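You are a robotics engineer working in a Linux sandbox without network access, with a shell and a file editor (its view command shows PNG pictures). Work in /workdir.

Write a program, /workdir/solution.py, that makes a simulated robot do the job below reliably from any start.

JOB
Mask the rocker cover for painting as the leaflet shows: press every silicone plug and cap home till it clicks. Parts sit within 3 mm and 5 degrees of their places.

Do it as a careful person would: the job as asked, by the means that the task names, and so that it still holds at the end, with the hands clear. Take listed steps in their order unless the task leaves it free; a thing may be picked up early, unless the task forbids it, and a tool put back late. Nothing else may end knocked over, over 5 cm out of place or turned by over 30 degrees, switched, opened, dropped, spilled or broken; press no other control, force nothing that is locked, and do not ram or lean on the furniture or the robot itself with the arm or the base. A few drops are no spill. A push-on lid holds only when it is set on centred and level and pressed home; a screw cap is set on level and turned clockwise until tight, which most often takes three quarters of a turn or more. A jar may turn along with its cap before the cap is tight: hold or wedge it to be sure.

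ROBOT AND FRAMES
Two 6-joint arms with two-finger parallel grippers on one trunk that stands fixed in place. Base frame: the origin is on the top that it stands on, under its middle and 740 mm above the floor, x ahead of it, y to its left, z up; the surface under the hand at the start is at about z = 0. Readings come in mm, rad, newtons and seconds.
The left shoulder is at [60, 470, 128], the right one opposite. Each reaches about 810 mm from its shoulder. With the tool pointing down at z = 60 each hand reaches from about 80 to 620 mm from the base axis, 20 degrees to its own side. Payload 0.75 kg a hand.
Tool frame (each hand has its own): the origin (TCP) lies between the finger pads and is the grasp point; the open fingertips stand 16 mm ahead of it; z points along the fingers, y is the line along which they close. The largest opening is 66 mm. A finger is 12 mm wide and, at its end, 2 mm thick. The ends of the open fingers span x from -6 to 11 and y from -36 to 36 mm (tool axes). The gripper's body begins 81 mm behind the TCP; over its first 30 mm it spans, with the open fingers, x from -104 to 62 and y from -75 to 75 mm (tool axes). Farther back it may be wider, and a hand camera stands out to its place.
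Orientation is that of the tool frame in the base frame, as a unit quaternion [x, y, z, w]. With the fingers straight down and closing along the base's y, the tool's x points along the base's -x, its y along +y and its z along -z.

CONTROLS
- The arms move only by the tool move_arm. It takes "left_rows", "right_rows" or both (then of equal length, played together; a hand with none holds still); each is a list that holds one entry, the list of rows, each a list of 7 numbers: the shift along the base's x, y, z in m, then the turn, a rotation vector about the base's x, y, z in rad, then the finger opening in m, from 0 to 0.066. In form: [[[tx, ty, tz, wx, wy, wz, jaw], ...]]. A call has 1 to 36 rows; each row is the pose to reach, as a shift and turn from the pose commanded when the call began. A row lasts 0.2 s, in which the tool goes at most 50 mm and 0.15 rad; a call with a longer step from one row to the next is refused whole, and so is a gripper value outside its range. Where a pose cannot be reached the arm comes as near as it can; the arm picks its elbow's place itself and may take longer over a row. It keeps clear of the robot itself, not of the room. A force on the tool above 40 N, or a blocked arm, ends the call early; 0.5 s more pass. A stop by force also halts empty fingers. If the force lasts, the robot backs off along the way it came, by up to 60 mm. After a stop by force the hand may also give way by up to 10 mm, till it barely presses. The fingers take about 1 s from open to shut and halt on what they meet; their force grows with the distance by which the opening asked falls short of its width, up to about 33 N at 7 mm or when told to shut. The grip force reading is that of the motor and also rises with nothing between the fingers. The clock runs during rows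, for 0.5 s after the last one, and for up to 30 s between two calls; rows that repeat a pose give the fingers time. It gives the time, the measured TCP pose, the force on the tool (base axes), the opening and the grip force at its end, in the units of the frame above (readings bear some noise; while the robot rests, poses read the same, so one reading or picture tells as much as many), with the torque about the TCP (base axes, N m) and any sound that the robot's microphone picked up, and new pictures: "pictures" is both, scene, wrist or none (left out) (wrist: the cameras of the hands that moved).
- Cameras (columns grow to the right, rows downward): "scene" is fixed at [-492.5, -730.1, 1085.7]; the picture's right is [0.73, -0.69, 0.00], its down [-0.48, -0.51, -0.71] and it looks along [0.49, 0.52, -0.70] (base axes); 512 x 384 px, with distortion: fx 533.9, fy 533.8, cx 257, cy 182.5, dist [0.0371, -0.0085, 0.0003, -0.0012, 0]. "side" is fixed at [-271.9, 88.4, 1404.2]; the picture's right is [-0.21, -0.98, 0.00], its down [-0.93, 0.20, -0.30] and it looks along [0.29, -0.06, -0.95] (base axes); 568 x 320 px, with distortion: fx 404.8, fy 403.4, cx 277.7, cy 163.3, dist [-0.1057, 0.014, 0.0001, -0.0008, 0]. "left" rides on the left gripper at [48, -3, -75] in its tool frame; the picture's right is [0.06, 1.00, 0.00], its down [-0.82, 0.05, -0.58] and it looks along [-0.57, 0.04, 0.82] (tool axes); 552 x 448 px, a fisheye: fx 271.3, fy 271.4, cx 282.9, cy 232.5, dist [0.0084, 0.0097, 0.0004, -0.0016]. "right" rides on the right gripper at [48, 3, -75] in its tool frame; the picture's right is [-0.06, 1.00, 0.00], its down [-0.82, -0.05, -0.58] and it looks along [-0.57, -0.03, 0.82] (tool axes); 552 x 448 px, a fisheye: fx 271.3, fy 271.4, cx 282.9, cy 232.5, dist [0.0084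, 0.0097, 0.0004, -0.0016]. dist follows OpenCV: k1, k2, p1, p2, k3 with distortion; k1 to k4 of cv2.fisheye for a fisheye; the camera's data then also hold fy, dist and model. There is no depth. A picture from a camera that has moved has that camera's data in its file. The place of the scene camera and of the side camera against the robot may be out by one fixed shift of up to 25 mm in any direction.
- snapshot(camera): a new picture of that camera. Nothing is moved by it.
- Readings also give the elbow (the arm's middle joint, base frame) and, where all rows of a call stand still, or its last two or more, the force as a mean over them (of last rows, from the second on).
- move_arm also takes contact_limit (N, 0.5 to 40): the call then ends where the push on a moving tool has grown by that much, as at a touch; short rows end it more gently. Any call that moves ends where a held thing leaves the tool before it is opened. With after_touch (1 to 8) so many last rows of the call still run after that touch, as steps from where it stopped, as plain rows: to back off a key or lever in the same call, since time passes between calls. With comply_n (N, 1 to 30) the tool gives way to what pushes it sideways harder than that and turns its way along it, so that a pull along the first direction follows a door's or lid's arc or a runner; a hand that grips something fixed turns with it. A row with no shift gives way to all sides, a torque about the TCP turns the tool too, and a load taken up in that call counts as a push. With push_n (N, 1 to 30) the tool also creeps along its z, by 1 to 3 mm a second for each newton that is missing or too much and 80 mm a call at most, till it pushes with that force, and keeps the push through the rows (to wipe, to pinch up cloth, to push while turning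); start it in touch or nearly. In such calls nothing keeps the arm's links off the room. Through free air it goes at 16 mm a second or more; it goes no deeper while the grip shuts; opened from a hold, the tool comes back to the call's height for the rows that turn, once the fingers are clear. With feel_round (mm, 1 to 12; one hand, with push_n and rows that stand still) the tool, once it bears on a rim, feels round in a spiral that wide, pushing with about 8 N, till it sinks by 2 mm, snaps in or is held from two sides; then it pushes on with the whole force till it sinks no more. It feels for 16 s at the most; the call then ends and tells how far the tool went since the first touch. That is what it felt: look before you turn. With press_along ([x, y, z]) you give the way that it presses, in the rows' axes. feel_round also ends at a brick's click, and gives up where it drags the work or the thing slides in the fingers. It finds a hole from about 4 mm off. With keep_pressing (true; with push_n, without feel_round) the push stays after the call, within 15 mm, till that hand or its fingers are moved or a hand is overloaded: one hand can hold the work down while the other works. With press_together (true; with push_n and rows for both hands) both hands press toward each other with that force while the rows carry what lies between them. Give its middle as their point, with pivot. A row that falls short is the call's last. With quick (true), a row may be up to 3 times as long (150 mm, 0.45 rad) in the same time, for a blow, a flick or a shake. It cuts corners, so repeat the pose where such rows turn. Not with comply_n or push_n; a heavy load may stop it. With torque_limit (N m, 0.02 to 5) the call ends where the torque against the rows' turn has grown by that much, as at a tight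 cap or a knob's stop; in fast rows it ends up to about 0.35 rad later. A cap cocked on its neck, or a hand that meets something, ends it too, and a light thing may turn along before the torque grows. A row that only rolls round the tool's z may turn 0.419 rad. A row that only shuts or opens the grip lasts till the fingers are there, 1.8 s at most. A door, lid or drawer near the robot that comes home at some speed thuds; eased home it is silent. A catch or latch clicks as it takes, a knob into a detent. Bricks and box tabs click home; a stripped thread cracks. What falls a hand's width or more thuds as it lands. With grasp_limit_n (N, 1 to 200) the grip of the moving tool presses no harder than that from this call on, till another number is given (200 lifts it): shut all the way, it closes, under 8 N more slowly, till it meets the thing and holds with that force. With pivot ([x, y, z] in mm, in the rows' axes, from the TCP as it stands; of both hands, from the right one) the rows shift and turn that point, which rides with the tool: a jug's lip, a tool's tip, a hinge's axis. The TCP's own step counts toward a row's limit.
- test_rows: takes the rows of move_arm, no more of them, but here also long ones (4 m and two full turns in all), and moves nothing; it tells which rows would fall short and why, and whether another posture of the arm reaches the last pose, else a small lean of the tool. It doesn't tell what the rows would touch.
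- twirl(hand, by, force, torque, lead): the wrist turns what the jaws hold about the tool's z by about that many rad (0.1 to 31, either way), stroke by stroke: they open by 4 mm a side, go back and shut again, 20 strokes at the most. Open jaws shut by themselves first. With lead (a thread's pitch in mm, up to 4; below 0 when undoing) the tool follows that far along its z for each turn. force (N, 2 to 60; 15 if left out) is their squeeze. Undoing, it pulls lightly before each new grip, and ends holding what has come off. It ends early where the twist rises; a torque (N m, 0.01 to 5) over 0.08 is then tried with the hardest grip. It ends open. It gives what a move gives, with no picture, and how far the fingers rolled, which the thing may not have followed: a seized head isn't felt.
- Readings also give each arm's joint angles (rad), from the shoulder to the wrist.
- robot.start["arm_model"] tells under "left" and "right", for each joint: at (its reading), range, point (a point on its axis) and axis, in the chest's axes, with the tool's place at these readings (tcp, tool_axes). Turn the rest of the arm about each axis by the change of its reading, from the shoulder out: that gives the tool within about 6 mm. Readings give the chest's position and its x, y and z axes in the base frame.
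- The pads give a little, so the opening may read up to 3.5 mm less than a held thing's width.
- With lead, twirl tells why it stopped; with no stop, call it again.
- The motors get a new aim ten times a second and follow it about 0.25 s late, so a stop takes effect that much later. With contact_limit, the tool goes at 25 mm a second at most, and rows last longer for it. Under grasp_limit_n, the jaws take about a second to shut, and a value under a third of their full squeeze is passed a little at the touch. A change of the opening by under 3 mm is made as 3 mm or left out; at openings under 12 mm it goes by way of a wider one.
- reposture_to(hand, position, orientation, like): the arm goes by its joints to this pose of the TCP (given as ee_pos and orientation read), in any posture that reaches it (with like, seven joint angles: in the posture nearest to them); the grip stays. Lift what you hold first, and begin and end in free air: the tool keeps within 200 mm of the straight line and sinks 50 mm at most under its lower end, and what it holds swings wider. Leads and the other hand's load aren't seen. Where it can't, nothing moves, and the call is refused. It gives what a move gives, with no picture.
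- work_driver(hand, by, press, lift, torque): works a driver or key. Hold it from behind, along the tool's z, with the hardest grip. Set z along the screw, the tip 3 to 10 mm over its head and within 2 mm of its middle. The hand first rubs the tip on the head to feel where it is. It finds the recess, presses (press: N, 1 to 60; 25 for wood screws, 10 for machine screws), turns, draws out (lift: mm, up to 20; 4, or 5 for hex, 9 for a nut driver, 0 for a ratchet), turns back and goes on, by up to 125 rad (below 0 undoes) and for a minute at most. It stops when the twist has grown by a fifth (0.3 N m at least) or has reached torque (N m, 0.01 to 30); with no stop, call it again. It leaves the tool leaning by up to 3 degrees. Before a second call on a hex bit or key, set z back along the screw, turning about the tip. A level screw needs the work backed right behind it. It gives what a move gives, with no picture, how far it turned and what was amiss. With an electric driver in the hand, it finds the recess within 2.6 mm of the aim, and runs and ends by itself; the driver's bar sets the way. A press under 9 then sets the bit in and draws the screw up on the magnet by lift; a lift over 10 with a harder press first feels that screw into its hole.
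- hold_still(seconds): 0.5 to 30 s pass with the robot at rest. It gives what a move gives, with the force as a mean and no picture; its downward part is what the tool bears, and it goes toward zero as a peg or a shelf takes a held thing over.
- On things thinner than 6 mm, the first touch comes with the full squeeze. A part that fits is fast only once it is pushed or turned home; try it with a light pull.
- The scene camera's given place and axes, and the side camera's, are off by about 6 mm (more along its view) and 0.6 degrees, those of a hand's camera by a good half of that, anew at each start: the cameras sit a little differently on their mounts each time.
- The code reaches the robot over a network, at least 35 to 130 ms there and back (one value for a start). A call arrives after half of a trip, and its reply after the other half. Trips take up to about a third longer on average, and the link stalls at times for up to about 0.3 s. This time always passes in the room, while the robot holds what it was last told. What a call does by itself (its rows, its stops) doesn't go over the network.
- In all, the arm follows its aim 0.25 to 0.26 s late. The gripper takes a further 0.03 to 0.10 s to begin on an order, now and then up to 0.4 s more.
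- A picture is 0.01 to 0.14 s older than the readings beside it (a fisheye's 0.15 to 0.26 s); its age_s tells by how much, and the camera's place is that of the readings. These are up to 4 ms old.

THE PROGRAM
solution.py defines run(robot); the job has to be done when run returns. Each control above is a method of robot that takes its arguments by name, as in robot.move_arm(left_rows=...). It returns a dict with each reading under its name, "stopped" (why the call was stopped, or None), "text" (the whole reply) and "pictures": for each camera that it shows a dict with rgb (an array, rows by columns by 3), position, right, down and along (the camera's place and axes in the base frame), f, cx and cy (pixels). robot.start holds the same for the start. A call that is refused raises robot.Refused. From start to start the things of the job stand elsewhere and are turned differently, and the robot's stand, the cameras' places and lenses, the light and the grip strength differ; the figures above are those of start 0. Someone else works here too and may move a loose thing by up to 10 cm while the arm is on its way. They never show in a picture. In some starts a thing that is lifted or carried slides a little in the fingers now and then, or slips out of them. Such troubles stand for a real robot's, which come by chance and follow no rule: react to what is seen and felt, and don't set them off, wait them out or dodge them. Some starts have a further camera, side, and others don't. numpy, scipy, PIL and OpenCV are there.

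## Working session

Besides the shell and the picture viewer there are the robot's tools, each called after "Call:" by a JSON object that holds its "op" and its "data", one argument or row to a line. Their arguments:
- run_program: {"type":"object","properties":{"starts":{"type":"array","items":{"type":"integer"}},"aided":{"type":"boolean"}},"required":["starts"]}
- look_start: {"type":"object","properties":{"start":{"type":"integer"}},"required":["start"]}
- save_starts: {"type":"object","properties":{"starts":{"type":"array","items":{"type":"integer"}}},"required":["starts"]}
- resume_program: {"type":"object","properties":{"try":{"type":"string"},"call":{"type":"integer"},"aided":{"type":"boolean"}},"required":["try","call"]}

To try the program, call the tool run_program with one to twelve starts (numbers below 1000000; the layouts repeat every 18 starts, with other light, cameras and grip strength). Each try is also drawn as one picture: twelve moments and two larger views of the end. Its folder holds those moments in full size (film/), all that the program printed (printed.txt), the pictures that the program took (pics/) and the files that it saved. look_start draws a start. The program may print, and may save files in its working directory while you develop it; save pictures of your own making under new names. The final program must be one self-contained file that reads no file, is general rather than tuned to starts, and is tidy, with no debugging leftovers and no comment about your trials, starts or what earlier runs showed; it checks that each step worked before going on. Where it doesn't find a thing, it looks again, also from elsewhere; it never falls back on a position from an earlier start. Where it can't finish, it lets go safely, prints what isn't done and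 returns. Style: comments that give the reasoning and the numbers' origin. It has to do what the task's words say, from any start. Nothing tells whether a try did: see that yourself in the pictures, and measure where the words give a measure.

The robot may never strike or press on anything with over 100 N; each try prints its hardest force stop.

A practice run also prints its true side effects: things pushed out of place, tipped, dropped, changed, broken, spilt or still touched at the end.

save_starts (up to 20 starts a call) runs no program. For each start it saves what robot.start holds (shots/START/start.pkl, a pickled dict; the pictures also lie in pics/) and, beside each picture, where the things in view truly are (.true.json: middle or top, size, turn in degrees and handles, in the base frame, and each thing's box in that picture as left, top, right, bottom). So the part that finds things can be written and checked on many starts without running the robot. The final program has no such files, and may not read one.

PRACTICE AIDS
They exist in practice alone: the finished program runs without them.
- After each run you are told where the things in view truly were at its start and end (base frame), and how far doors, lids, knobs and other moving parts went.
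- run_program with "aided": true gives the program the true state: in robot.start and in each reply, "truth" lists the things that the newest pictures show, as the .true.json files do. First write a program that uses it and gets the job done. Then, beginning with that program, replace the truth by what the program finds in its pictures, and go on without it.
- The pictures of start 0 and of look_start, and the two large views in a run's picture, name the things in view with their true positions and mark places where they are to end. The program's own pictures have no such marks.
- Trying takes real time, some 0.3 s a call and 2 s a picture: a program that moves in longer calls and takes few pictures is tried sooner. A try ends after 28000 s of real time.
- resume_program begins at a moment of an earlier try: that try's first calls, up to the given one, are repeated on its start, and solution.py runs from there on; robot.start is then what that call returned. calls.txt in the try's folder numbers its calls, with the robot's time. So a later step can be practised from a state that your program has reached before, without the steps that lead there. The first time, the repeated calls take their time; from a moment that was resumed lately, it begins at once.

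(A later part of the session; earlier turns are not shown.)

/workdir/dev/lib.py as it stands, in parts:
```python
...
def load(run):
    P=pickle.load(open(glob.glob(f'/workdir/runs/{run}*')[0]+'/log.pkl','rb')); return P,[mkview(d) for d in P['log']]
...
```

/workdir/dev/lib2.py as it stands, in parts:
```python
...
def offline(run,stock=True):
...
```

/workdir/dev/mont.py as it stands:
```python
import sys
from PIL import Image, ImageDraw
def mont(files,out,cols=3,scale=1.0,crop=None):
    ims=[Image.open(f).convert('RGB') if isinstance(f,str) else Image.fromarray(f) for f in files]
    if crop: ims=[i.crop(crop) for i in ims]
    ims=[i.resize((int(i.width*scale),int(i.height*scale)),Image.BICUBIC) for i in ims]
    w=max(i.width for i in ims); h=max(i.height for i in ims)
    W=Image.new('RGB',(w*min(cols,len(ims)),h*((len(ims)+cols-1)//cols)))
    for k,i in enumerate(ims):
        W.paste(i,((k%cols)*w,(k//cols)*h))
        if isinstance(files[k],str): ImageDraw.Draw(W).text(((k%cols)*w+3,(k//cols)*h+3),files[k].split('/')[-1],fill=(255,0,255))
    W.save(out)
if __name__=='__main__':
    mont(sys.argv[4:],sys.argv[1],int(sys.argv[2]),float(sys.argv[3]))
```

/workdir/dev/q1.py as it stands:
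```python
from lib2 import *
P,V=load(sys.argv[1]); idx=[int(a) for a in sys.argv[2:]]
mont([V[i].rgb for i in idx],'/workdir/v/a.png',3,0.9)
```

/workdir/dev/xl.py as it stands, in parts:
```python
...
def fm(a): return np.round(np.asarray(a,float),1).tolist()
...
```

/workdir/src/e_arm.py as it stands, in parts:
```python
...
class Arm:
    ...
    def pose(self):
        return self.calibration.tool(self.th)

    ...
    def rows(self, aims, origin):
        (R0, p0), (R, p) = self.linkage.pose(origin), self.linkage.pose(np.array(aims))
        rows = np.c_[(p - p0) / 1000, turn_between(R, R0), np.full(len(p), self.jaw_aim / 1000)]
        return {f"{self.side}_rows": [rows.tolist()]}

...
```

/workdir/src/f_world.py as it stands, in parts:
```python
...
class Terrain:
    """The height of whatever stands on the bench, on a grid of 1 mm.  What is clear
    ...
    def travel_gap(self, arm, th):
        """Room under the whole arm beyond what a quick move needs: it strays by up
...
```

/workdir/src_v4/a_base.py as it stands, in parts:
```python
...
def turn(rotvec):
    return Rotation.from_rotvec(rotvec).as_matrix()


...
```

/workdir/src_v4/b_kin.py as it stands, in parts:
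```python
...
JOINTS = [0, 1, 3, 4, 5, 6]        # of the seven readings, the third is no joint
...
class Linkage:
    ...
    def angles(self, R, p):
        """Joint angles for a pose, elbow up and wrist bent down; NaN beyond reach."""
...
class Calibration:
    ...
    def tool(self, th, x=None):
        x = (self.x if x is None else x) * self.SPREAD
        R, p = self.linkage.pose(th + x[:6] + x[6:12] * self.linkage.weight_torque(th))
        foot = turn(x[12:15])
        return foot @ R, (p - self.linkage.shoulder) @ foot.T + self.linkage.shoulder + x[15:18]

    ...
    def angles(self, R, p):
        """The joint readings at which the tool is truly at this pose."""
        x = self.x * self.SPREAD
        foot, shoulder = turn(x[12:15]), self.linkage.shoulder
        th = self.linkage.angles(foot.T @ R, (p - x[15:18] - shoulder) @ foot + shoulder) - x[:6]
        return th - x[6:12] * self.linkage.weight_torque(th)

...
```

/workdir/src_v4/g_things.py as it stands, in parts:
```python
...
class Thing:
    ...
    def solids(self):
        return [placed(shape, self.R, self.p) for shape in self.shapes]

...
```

View /workdir/v/a.png

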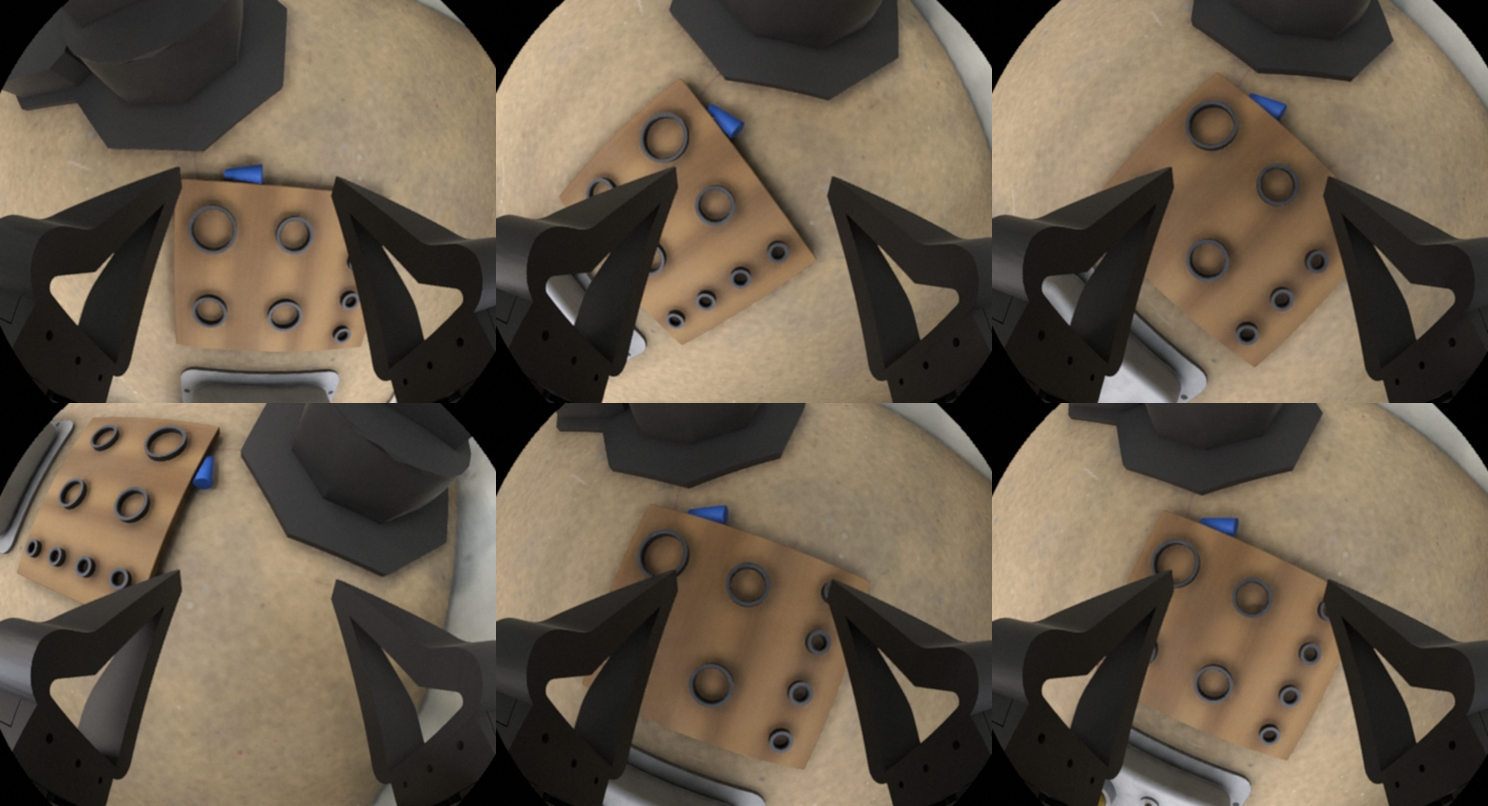

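```bash
cd /workdir/dev && grep -n "t1680" -A50 ../runs/039_start88/notes.txt | cut -c1-220; python q1.py 039_start88 191 192 196 197 205 206
```

```text
493:PICK gre t1680 v190 cost 0.7 [208.7, -413.3, 5.9] az0.00 -> (48, -35) r - lean -40 sup 0.85 d [-0.5, 0.2, -0.7] str 0
494-  boards 0/0 10/15 0/0
495-      miss [0.3, -0.1, -1.9] 0.2
496-      miss [2.4, -0.1, 1.0] 0.2
497-      miss [-0.7, -0.3, -1.9] 0.3
498-    jaw 10.2 20.8
499-    over right 0.0 2.64 [ 51.3 136. ] 1.84
500-  held v191 [(3, 107), (1, 67)] sup [0.5  0.18] tip [2.4, -1.0, 71.5] tilt [1.8, 0.1] chg [0.5, 0.5, 2.5] [-0.0, -0.0]
501-Trying again: the green stud cap and its place are not to be seen together.
502-    cover [0. 0. 0.] 0.0 [-6.92 42.  ]
503-    over right 0.0 2.3 [ 51.3 120. ] 2.03
504-  !! stopped in row 20 (left hand): the force on the tool passed its limit at 40 N (the readings are from after the stop); the commanded pose is now the measured one []
505-Trying again: the left arm was held up: stopped in row 20 (left hand): the force on the tool passed its limit at 40 N (the readings are from after the stop); the commanded pose is now the measured one.
506-    over right 0.0 2.21 [ 51.3 120. ] 2.03
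507-  held v196 [(0, 96), (1, 78)] sup [0.47 0.19] tip [-3.8, -2.2, 78.4] tilt [-0.1, -0.8] chg [1.8, -2.2, 3.3] [-0.2, -0.3]
508-Trying again: the green stud cap and its place are not to be seen together.
509-    cover [0. 0. 0.] 0.0 [-14.53  61.  ]
510-    lay right 0.07 0.78 [ 206.42 -414.95    5.95] [ 1.   -0.01  0.  ]
511-  boards 0/0 19/37 0/0
512-  costs [[4.6, 4.3], [2.0, 0.7]]
513-PICK gre t1812 v204 cost 0.7 [205.5, -415.0, 5.9] az0.00 -> (48, -35) r - lean -40 sup 0.89 d [-0.5, -0.0, -0.4] str 0
514-  boards 0/0 9/14 0/0
515-      miss [-0.7, 0.5, -1.8] 0.3
516-      miss [0.0, 0.2, -1.5] 0.2
517-      miss [1.1, 0.2, 0.6] 0.1
518-    jaw 10.8 20.8
519-    over right 0.0 2.09 [ 50.21 120.  ] 2.02
520-  !! stopped in row 4 (left hand): the force on the tool passed its limit at 40 N (the readings are from after the stop); the commanded pose is now the measured one []
521-Trying again: the left arm was held up: stopped in row 4 (left hand): the force on the tool passed its limit at 40 N (the readings are from after the stop); the commanded pose is now the measured one.
522-    over right 0.0 2.08 [ 50.21 112.  ] 2.1
523-  held v205 [(1, 87), (4, 67)] sup [0.45 0.42] tip [1.0, -1.6, 68.1] tilt [0.0, 0.3] chg [-0.3, 0.2, 0.4] [-0.2, -0.2]
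524-Trying again: the green stud cap and its place are not to be seen together.
525-    cover [0. 0. 0.] 0.0 [-8.49 35.  ]
526-    over right 0.0 1.91 [ 50.21 128.  ] 1.93
527-  held v210 [(0, 106), (0, 71)] sup [0.31 0.54] tip [5.2, -8.3, 74.2] tilt [-22.5, 31.1] chg [7.1, -7.8, 4.1] [-22.7, 31.5]
528-Trying again: the green stud cap and its place are not to be seen together.
529-    cover [0. 0. 0.] 0.0 [-6.3 43. ]
530-    lay right 0.01 0.72 [ 202.16 -319.96    5.95] [1. 0. 0.]
531-  boards -10/28 15/23 -2/7
532-  costs [[4.6, 4.3], [2.0, 0.7]]
533-PICK gre t1930 v218 cost 0.7 [198.5, -324.6, 5.9] az0.00 -> (48, -35) r - lean -40 sup 0.86 d [-3.0, -0.2, -0.2] str 0
534-  boards 0/0 10/15 -1/5
535-      miss [1.5, -0.2, -2.3] 0.2
536-      miss [0.7, -0.5, -0.2] 0.2
537-      miss [0.5, -0.2, -0.2] 0.2
538-      miss [-0.8, 0.7, 0.3] 0.2
539-    jaw 10.7 20.8
540-    over right 0.0 1.77 [ 50.78 128.  ] 1.93
541-  held v219 [(4, 106), (0, 67)] sup [0.46 0.66] tip [1.1, -0.9, 72.8] tilt [1.1, -0.1] chg [0.6, 1.1, -0.3] [-0.3, -0.0]
542-Trying again: the green stud cap and its place are not to be seen together.
543-    cover [0. 0. 0.] 0.0 [-11.37  59.  ]
```

View /workdir/v/a.png

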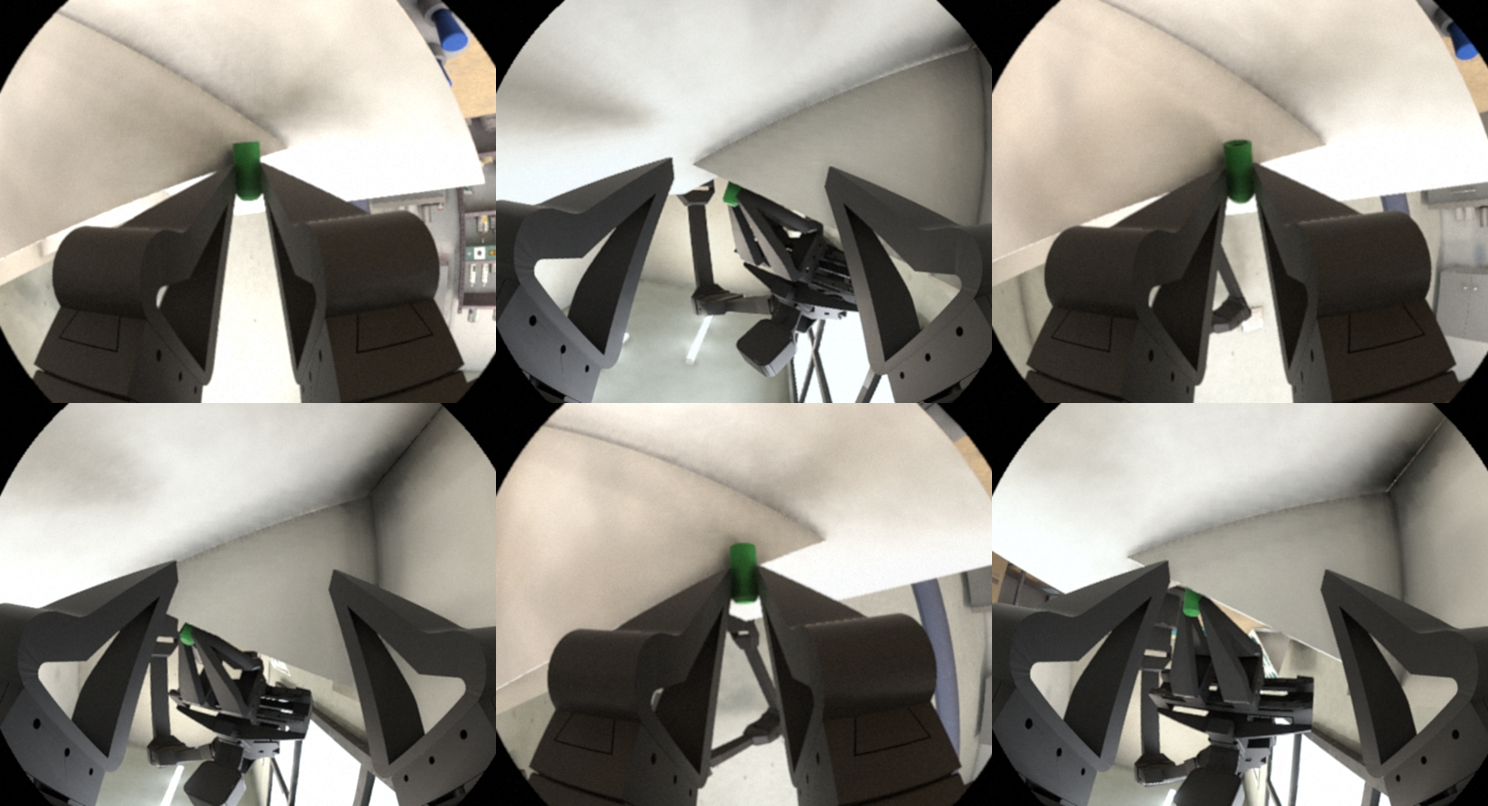

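View /workdir/runs/039_start88/film.png

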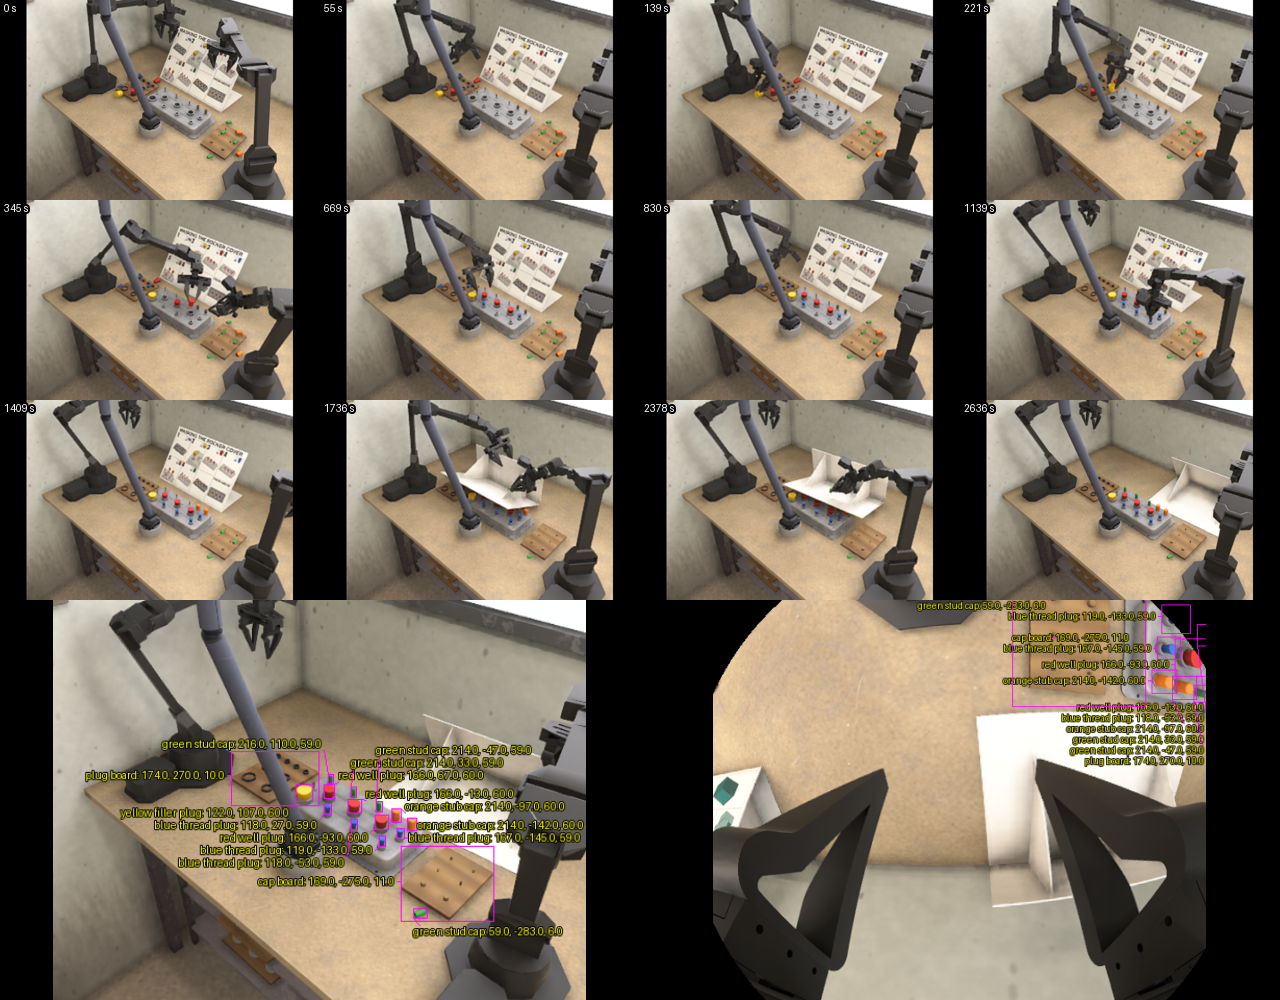

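```bash
cd /workdir/dev && grep -n "t1557" -A48 ../runs/039_start88/notes.txt | cut -c1-200; cat m1.py; python m1.py 039_start88 | tail -20;  python q1.py 039_start88 178 179 180 181 182 183 184 185 186
```

```text
456:PICK gre t1557 v177 cost 0.7 [226.1, -413.7, 5.9] az0.00 -> (48, 45) r - lean -40 sup 0.86 d [-0.7, 0.1, -0.8] str 0
457-  boards 0/0 3/4 0/0
458-      miss [1.2, 2.2, -1.9] 0.2
459-      miss [1.2, 0.2, 0.0] 0.2
460-      miss [-0.5, -0.0, 0.5] 0.6
461-      miss [1.4, -0.2, 0.8] 0.5
462-      miss [-0.7, 0.3, 0.7] 0.1
463-    jaw 10.4 20.8
464-    over right 0.0 2.26 [ 50.95 112.  ] 1.83
465-  held v178 [(46, 78), (85, 127)] sup [0.6  0.82] tip [0.6, 4.2, 63.8] tilt [1.8, -0.3] chg [-1.4, 0.9, -1.1] [0.8, -0.6]
466-      miss [1.2, 4.2, -0.3] 0.1
467-      miss [-0.7, -0.2, -1.6] 0.2
468-      miss [-0.8, 0.4, -1.0] 0.2
469-      miss [0.1, -0.8, -2.4] 0.5
470-  held v180 [(48, 78), (69, 111)] sup [0.46 0.76] tip [-0.1, -1.1, 17.1] tilt [0.4, 0.4] chg [-0.4, -0.1, 0.1] [0.3, -0.2]
471-      miss [1.8, 0.4, 1.2] 0.4
472-      miss [0.7, 0.3, 1.5] 0.3
473-      miss [-0.8, -0.2, 1.6] 0.5
474-      miss [-0.2, 0.4, 1.9] 0.3
475-  held v182 [(47, 82), (69, 110)] sup [0.49 0.78] tip [0.2, 2.7, 24.2] tilt [0.3, -0.4] chg [0.2, 0.4, 0.9] [0.1, -0.2]
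476-      miss [0.0, 0.1, -0.9] 0.3
477-  held v184 [(46, 79), (71, 111)] sup [0.45 0.76] tip [0.2, -0.1, 20.5] tilt [0.6, -0.3] chg [0.2, 0.1, -1.0] [0.1, -0.1]
478-      F -1 [-0.3, 0.1, 9.4] [-0.2, 0.3, 0.8] 11.7  
479-      F 0 [0.1, 0.1, 0.9] [-6.4, -8.5, 6.4] 11.1  
480-      F [6.0, 0.0, 0.0, -0.1, -0.1] [-0.6, -0.3, -0.8] [-5.6, -8.0, 13.6] 11.1  SNAP
481-    CLICK green stud cap [48. 45.]
482-  costs [[3.9, 3.6], [4.6, 4.3]]
483-PICK gre t1628 v186 cost 3.6 [15.8, -308.3, 17.9] az0.00 -> (48, -35) r r lean 10 sup 0.89 d [-0.6, 2.7, 0.7] str 0
484-  boards 0/0 10/17 0/0
485-      miss [0.3, 1.0, -0.4] 0.2
486-      miss [0.9, 0.6, -0.4] 0.2
487-      miss [0.1, -0.7, -0.2] 0.4
488-      miss [-0.9, 0.7, -0.5] 0.1
489-    jaw 11.2 16.8
490-    lay right 0.02 0.73 [ 210.99 -412.7     5.95] [0.96 0.27 0.  ]
491-  boards -7/28 8/14 -9/25
492-  costs [[4.6, 4.3], [2.0, 0.7]]
493-PICK gre t1680 v190 cost 0.7 [208.7, -413.3, 5.9] az0.00 -> (48, -35) r - lean -40 sup 0.85 d [-0.5, 0.2, -0.7] str 0
494-  boards 0/0 10/15 0/0
495-      miss [0.3, -0.1, -1.9] 0.2
496-      miss [2.4, -0.1, 1.0] 0.2
497-      miss [-0.7, -0.3, -1.9] 0.3
498-    jaw 10.2 20.8
499-    over right 0.0 2.64 [ 51.3 136. ] 1.84
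500-  held v191 [(3, 107), (1, 67)] sup [0.5  0.18] tip [2.4, -1.0, 71.5] tilt [1.8, 0.1] chg [0.5, 0.5, 2.5] [-0.0, -0.0]
501-Trying again: the green stud cap and its place are not to be seen together.
502-    cover [0. 0. 0.] 0.0 [-6.92 42.  ]
503-    over right 0.0 2.3 [ 51.3 120. ] 2.03
504-  !! stopped in row 20 (left hand): the force on the tool passed its limit at 40 N (the readings are from after the stop); the commanded pose is now the measured one []
import pickle,sys,glob,numpy as np
P=pickle.load(open(glob.glob('/workdir/runs/'+sys.argv[1]+'*')[0]+'/log.pkl','rb'))
M=P['moves']; print(len(M)); print(M[-2][1]['text'][:1500])
for i,(k,o) in enumerate(M):
    h=[l for l in o['text'].split('\n') if 'heard' in l or 'sound' in l]
    if h: print(i,o['t'],h)
right_finger_force: 0.1
right_joint angles: [1.201, -0.7, 0.0, 2.529, 0.223, 1.281, 1.511]
right_elbow: [7.1, -608.0, 396.0]
right joints allow a turn about the tool's z of: [1.396, -4.538]
chest position: [0.1, -0.0, 128.0]
chest axes: [[1.0, 0.0, 0.0], [0.0, 1.0, 0.0], [0.0, 0.0, 1.0]]
stops so far: 3, the hardest at 40 N
81 240.4 ['heard: snap']
107 294.6 ['heard: snap']
134 358.2 ['heard: snap']
185 480.4 ['heard: snap']
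221 556.8 ['heard: snap']
328 814.2 ['heard: snap']
356 875.9 ['heard: snap']
406 988.5 ['heard: snap']
511 1209.7 ['heard: snap']
554 1312.9 ['heard: snap']
619 1483.6 ['heard: snap']
676 1611.1 ['heard: snap']
996 2553.8 ['heard: snap']
```

View /workdir/v/a.png

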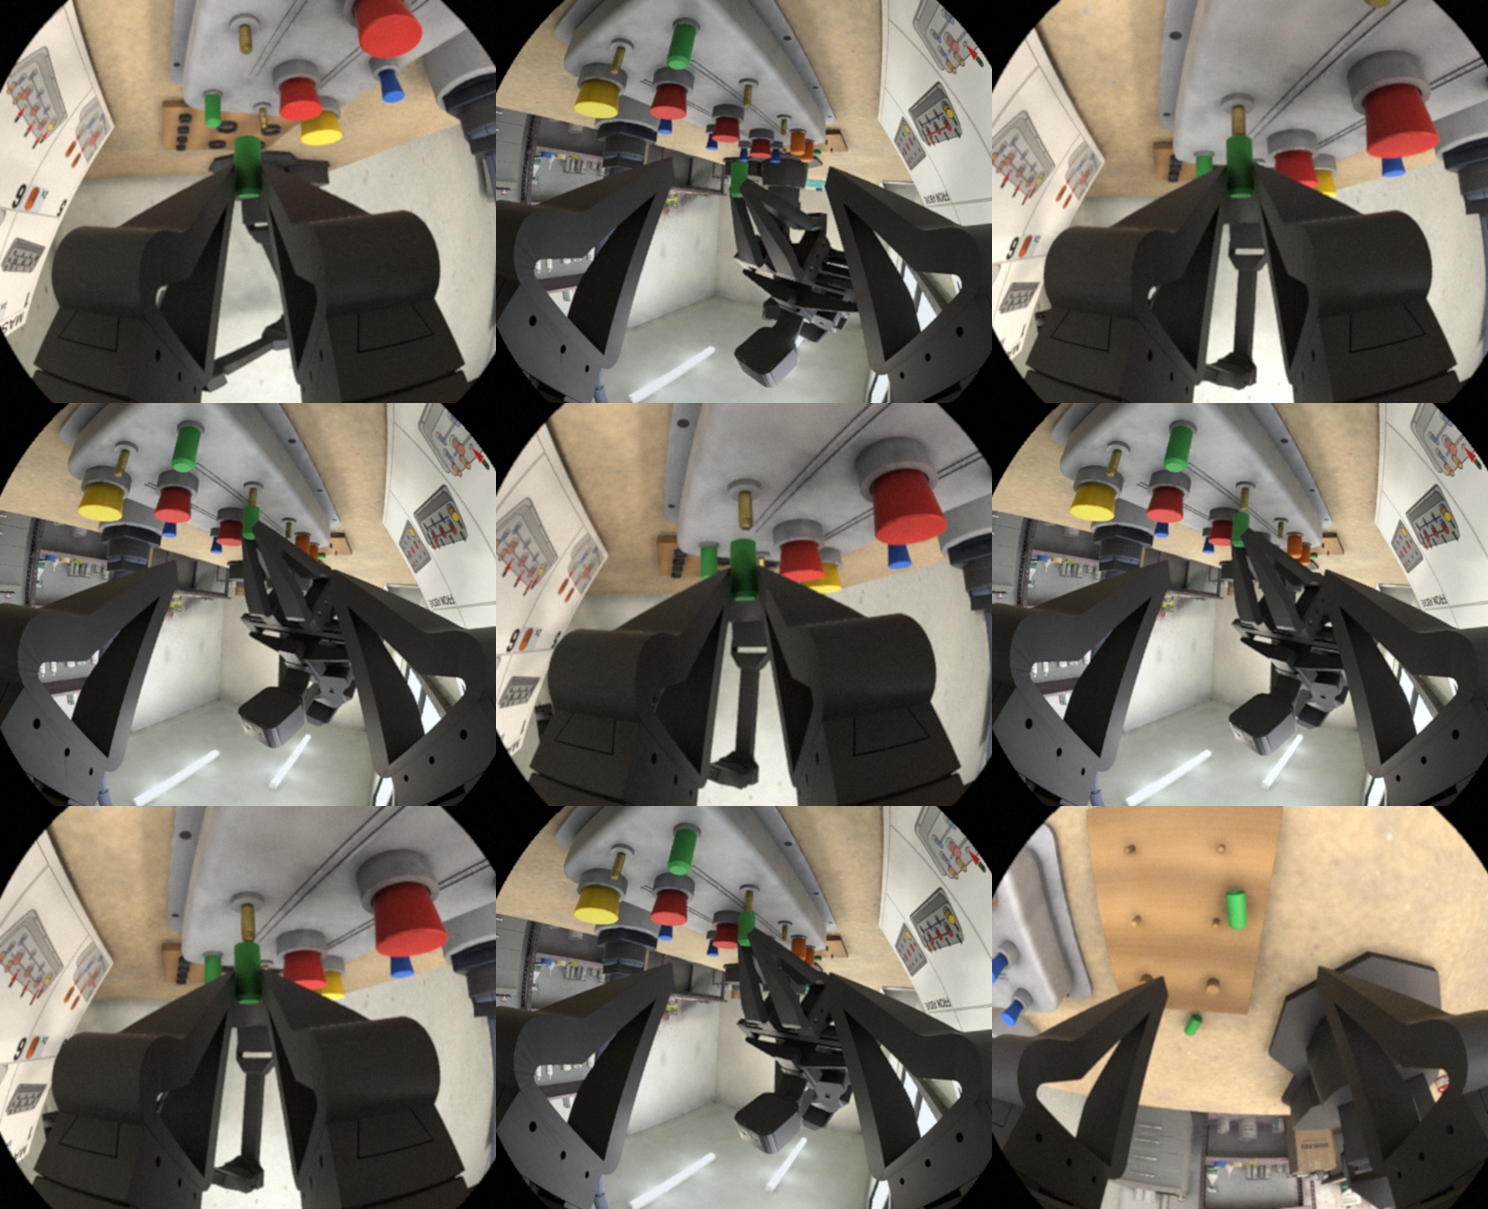

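```bash
cd /workdir/dev && cat > q2.py <<'E'
from lib2 import *
W,V=offline(sys.argv[1],False); P,_=load(sys.argv[1]); M=P['moves']
print('leaflet',W.leaflet.p,W.leaflet.yaw,W.leaflet.found,W.leaflet.quality,'corner',W.corner.p)
T=Terrain(W.leaflet.solids())
a,b=int(sys.argv[2]),int(sys.argv[3])
for i in range(a,b):
    k,o=M[i]; side='left' if 'left_rows' in k else 'right'; A=W.arms[side=='right']; rows=np.array(k[side+'_rows'][0])
    th0=np.array(M[i-1][1][side+'_joint angles'])[JOINTS]*A.linkage.sign; R0,p0=A.linkage.pose(th0)
    th=A.linkage.angles(turn(rows[:,3:6])@R0,p0+rows[:,:3]*1000)
    R,p=A.calibration.tool(th); th1=np.array(o[side+'_joint angles'])[JOINTS]*A.linkage.sign
    print(i,o['t'],side,len(rows),'to',fm(p[-1]),'maxx %.0f'%p[:,0].max(),'jaw %.0f'%(rows[-1,6]*1000),'gap %.0f'%np.nanmin(T.travel_gap(A,th)),'err',np.round(th1-th[-1],2),'F',fm(o[side+'_ft_force']),o['stopped'] or '',[l for l in o['text'].split('\n') if 'heard' in l])
E
python q2.py 039_start88 674 712; python q2.py 039_start88 398 410
```

```text
leaflet [155.  58.  -0.] -0.03175623883026899 True (np.float32(75.29215), np.int64(142)) corner [422.   608.06   0.  ]
674 1609.0 right 2 to [51.7, 34.9, 77.3] maxx 52 jaw 0 gap 13 err [0. 0. 0. 0. 0. 0.] F [-1.7, 2.2, -1.2]  []
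675 1609.7 right 1 to [52.6, 35.1, 68.4] maxx 53 jaw 0 gap 4 err [ 0.   -0.02  0.01  0.   -0.    0.  ] F [-6.4, -8.5, 6.4]  []
676 1611.1 right 4 to [51.3, 30.6, 63.5] maxx 52 jaw 0 gap -1 err [-0.   -0.01 -0.01  0.01  0.01 -0.  ] F [-5.6, -8.0, 13.6]  ['heard: snap']
677 1612.5 right 4 to [52.2, 39.4, 95.7] maxx 52 jaw 0 gap 15 err [-0.    0.03  0.   -0.02 -0.01  0.  ] F [-4.9, -5.0, 0.5]  []
678 1613.6 right 2 to [52.3, 35.6, 76.2] maxx 52 jaw 20 gap 11 err [ 0.  0.  0.  0. -0. -0.] F [-1.3, -2.4, 1.3]  []
679 1616.3 right 9 to [52.3, 35.6, 146.2] maxx 52 jaw 20 gap 33 err [-0.    0.01 -0.    0.   -0.   -0.  ] F [3.5, 3.7, -0.5]  []
680 1621.0 left 20 to [118.4, 398.9, 267.1] maxx 127 jaw 66 gap 20 err [-0.02  0.03 -0.01  0.    0.01  0.01] F [1.5, -1.6, -5.2]  []
681 1622.4 left 4 to [112.8, 428.9, 276.6] maxx 118 jaw 66 gap 160 err [-0.01 -0.   -0.01  0.02  0.01 -0.01] F [0.5, -1.0, -4.6]  []
682 1628.4 right 20 to [10.3, -308.8, 91.7] maxx 50 jaw 66 gap 29 err [-0.03 -0.   -0.04  0.02  0.06 -0.04] F [2.6, 0.3, -2.2]  []
683 1629.9 right 4 to [9.9, -306.4, 91.9] maxx 10 jaw 17 gap 25 err [ 0.01 -0.    0.   -0.    0.    0.01] F [3.0, 0.3, 1.9]  []
684 1632.3 right 9 to [9.9, -306.4, 51.9] maxx 10 jaw 17 gap -14 err [-0.01 -0.    0.    0.    0.   -0.01] F [0.4, -1.5, -2.1]  []
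685 1633.6 right 4 to [9.9, -306.5, 52.2] maxx 10 jaw 17 gap -11 err [ 0.  0.  0. -0.  0.  0.] F [1.9, -0.1, 0.0]  []
686 1635.0 right 4 to [9.8, -306.5, 52.1] maxx 10 jaw 17 gap -11 err [ 0.  0. -0.  0. -0.  0.] F [5.0, 4.0, 0.2]  []
687 1637.1 right 8 to [9.9, -306.4, 31.9] maxx 10 jaw 17 gap -34 err [-0.01 -0.   -0.   -0.    0.   -0.  ] F [-1.1, 0.5, -2.4]  []
688 1638.5 right 2 to [10.8, -307.1, 32.3] maxx 11 jaw 0 gap -31 err [ 0.  0.  0. -0. -0.  0.] F [3.8, 3.8, -0.4]  []
689 1640.8 right 8 to [10.8, -307.1, 92.3] maxx 12 jaw 0 gap -15 err [-0.  0. -0. -0.  0. -0.] F [0.2, 1.5, -2.2]  []
690 1647.3 right 20 to [150.5, -348.7, 76.0] maxx 150 jaw 0 gap 14 err [ 0.02 -0.01  0.01 -0.03  0.01  0.03] F [-7.8, -2.8, 0.9]  []
691 1650.7 right 14 to [208.7, -411.4, 69.9] maxx 210 jaw 0 gap 4 err [ 0.01  0.02 -0.01 -0.02  0.    0.03] F [1.2, -0.2, 0.4]  []
692 1652.4 right 6 to [215.4, -411.4, 50.7] maxx 215 jaw 0 gap -18 err [ 0.   -0.   -0.    0.01  0.   -0.  ] F [2.1, 1.5, 2.3]  []
693 1654.2 right 6 to [215.4, -411.4, 28.7] maxx 215 jaw 0 gap -40 err [-0.01 -0.    0.01 -0.   -0.    0.  ] F [-2.9, -0.6, -2.2]  []
694 1655.5 right 4 to [215.4, -411.4, 20.7] maxx 215 jaw 0 gap -48 err [ 0.   -0.   -0.   -0.01  0.    0.01] F [-3.1, -1.7, -2.0]  []
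695 1656.7 right 2 to [214.9, -411.1, 21.0] maxx 215 jaw 21 gap -42 err [ 0.   -0.    0.    0.   -0.01  0.  ] F [-1.8, 0.3, -2.6]  []
696 1659.0 right 8 to [215.9, -410.1, 81.2] maxx 218 jaw 21 gap -24 err [-0.    0.02 -0.01  0.   -0.   -0.01] F [6.2, -0.2, -1.8]  []
697 1664.0 right 20 to [210.8, -409.1, 71.8] maxx 217 jaw 66 gap 9 err [-0.01 -0.   -0.02  0.02  0.04 -0.03] F [-9.6, -0.5, -1.1]  []
698 1664.7 right 1 to [210.5, -408.8, 81.1] maxx 210 jaw 66 gap 19 err [-0.    0.01 -0.    0.    0.   -0.  ] F [0.8, 1.0, -0.8]  []
699 1667.8 right 11 to [195.4, -361.3, 66.0] maxx 197 jaw 66 gap -0 err [ 0.    0.   -0.   -0.01  0.   -0.01] F [-0.1, 0.6, -1.0]  []
700 1672.9 right 20 to [201.0, -416.1, 88.8] maxx 201 jaw 66 gap 8 err [ 0.02  0.02 -0.02 -0.03  0.03  0.05] F [8.9, 3.4, -1.0]  []
701 1674.2 right 4 to [203.0, -417.3, 85.1] maxx 203 jaw 66 gap 20 err [ 0.   -0.01  0.01 -0.01 -0.01  0.01] F [3.6, 2.3, -1.4]  []
702 1679.9 right 17 to [223.7, -409.0, 86.3] maxx 224 jaw 66 gap 11 err [-0.    0.01 -0.    0.    0.    0.  ] F [-5.7, 0.1, -2.1]  []
703 1681.3 right 4 to [223.2, -408.8, 85.5] maxx 223 jaw 21 gap 23 err [-0.  0. -0. -0. -0. -0.] F [7.0, 1.5, -1.1]  []
704 1683.9 right 10 to [223.2, -408.8, 35.5] maxx 223 jaw 21 gap -34 err [-0.   -0.01  0.    0.    0.    0.  ] F [6.9, 1.0, 0.7]  []
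705 1686.3 right 9 to [223.2, -408.8, 15.5] maxx 223 jaw 21 gap -54 err [ 0.   -0.    0.01  0.   -0.01  0.  ] F [3.5, 0.1, -1.7]  []
706 1687.7 right 4 to [223.2, -408.8, 15.5] maxx 223 jaw 21 gap -52 err [ 0. -0. -0. -0.  0. -0.] F [-4.5, -0.7, -1.6]  []
707 1689.5 right 2 to [223.9, -408.5, 17.4] maxx 224 jaw 0 gap -45 err [ 0.  0. -0.  0.  0. -0.] F [2.7, 0.6, 0.0]  []
708 1691.8 right 8 to [224.4, -408.2, 68.2] maxx 227 jaw 0 gap -27 err [-0.    0.01 -0.   -0.    0.    0.  ] F [0.8, -0.3, -2.1]  []
709 1694.2 right 9 to [224.4, -408.4, 130.0] maxx 226 jaw 0 gap 21 err [ 0.    0.01 -0.01  0.    0.    0.  ] F [2.1, -0.1, -1.8]  []
710 1699.8 right 20 to [112.5, -111.1, 130.9] maxx 223 jaw 0 gap -135 err [-0.02  0.03 -0.01  0.01  0.02  0.  ] F [12.0, 6.0, -0.7]  []
711 1702.0 right 8 to [61.8, -48.1, 137.2] maxx 106 jaw 0 gap -52 err [ 0.   -0.01 -0.    0.01  0.   -0.01] F [5.5, 3.9, -0.3]  []
leaflet [155.  58.  -0.] -0.03175623883026899 True (np.float32(75.29215), np.int64(142)) corner [422.   608.06   0.  ]
398 978.1 left 9 to [-43.2, -112.9, 76.6] maxx -43 jaw 0 gap -2 err [-0.   -0.01  0.01 -0.01 -0.    0.01] F [-1.3, 4.1, -1.4]  []
399 979.2 left 2 to [-42.7, -113.0, 65.7] maxx -43 jaw 0 gap 1 err [-0.   -0.03  0.01  0.    0.   -0.  ] F [-1.1, 2.6, 3.9]  []
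400 980.6 left 4 to [-39.1, -106.8, 60.3] maxx -39 jaw 0 gap -5 err [-0.   -0.02 -0.01 -0.04 -0.    0.01] F [-0.1, -5.2, 13.7]  []
401 981.9 left 4 to [-47.1, -108.9, 66.8] maxx -44 jaw 0 gap 2 err [ 0.01 -0.01 -0.01 -0.01 -0.    0.  ] F [0.5, -3.9, 16.4]  []
402 983.3 left 4 to [-50.2, -110.3, 70.2] maxx -45 jaw 0 gap 5 err [ 0.01 -0.01 -0.01  0.   -0.   -0.  ] F [-0.4, 4.2, 18.8]  []
403 984.6 left 4 to [-46.7, -110.1, 68.9] maxx -44 jaw 0 gap 4 err [ 0.01 -0.01 -0.01 -0.    0.   -0.01] F [3.3, 1.9, 25.8]  []
404 986.0 left 4 to [-46.4, -110.1, 69.0] maxx -44 jaw 0 gap 4 err [ 0.01 -0.01 -0.01  0.    0.   -0.01] F [0.9, 10.7, 25.8]  []
405 987.4 left 4 to [-27.2, -124.5, 136.2] maxx -27 jaw 0 gap 25 err [-0.02  0.07  0.05  0.03  0.    0.02] F [3.9, -12.8, 1.5]  []
406 988.5 left 2 to [-42.9, -111.7, 75.9] maxx -43 jaw 23 gap 11 err [ 0.   -0.    0.    0.01  0.   -0.  ] F [-0.9, 1.2, -1.7]  ['heard: snap']
407 991.2 left 9 to [-40.5, -110.0, 144.8] maxx -40 jaw 23 gap 34 err [ 0.    0.02 -0.02 -0.   -0.   -0.  ] F [2.5, -7.0, 0.8]  []
408 995.9 left 20 to [150.1, 342.2, 272.8] maxx 163 jaw 23 gap 61 err [-0.01  0.02 -0.07  0.01  0.04  0.01] F [9.1, -3.8, 5.2]  []
409 997.7 left 6 to [114.9, 430.2, 292.6] maxx 147 jaw 23 gap 178 err [ 0.   -0.01  0.    0.01  0.    0.01] F [6.8, -2.1, 3.4]  []
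```

```bash
cd /workdir/dev && python q1.py 039_start88 186 187 188 189 190 193; ls ../runs/039_start88/film
```

```text
00_0s.png
01_55s.png
02_139s.png
03_221s.png
04_345s.png
05_669s.png
06_830s.png
07_1139s.png
08_1409s.png
09_1736s.png
10_2378s.png
11_2636s.png
```

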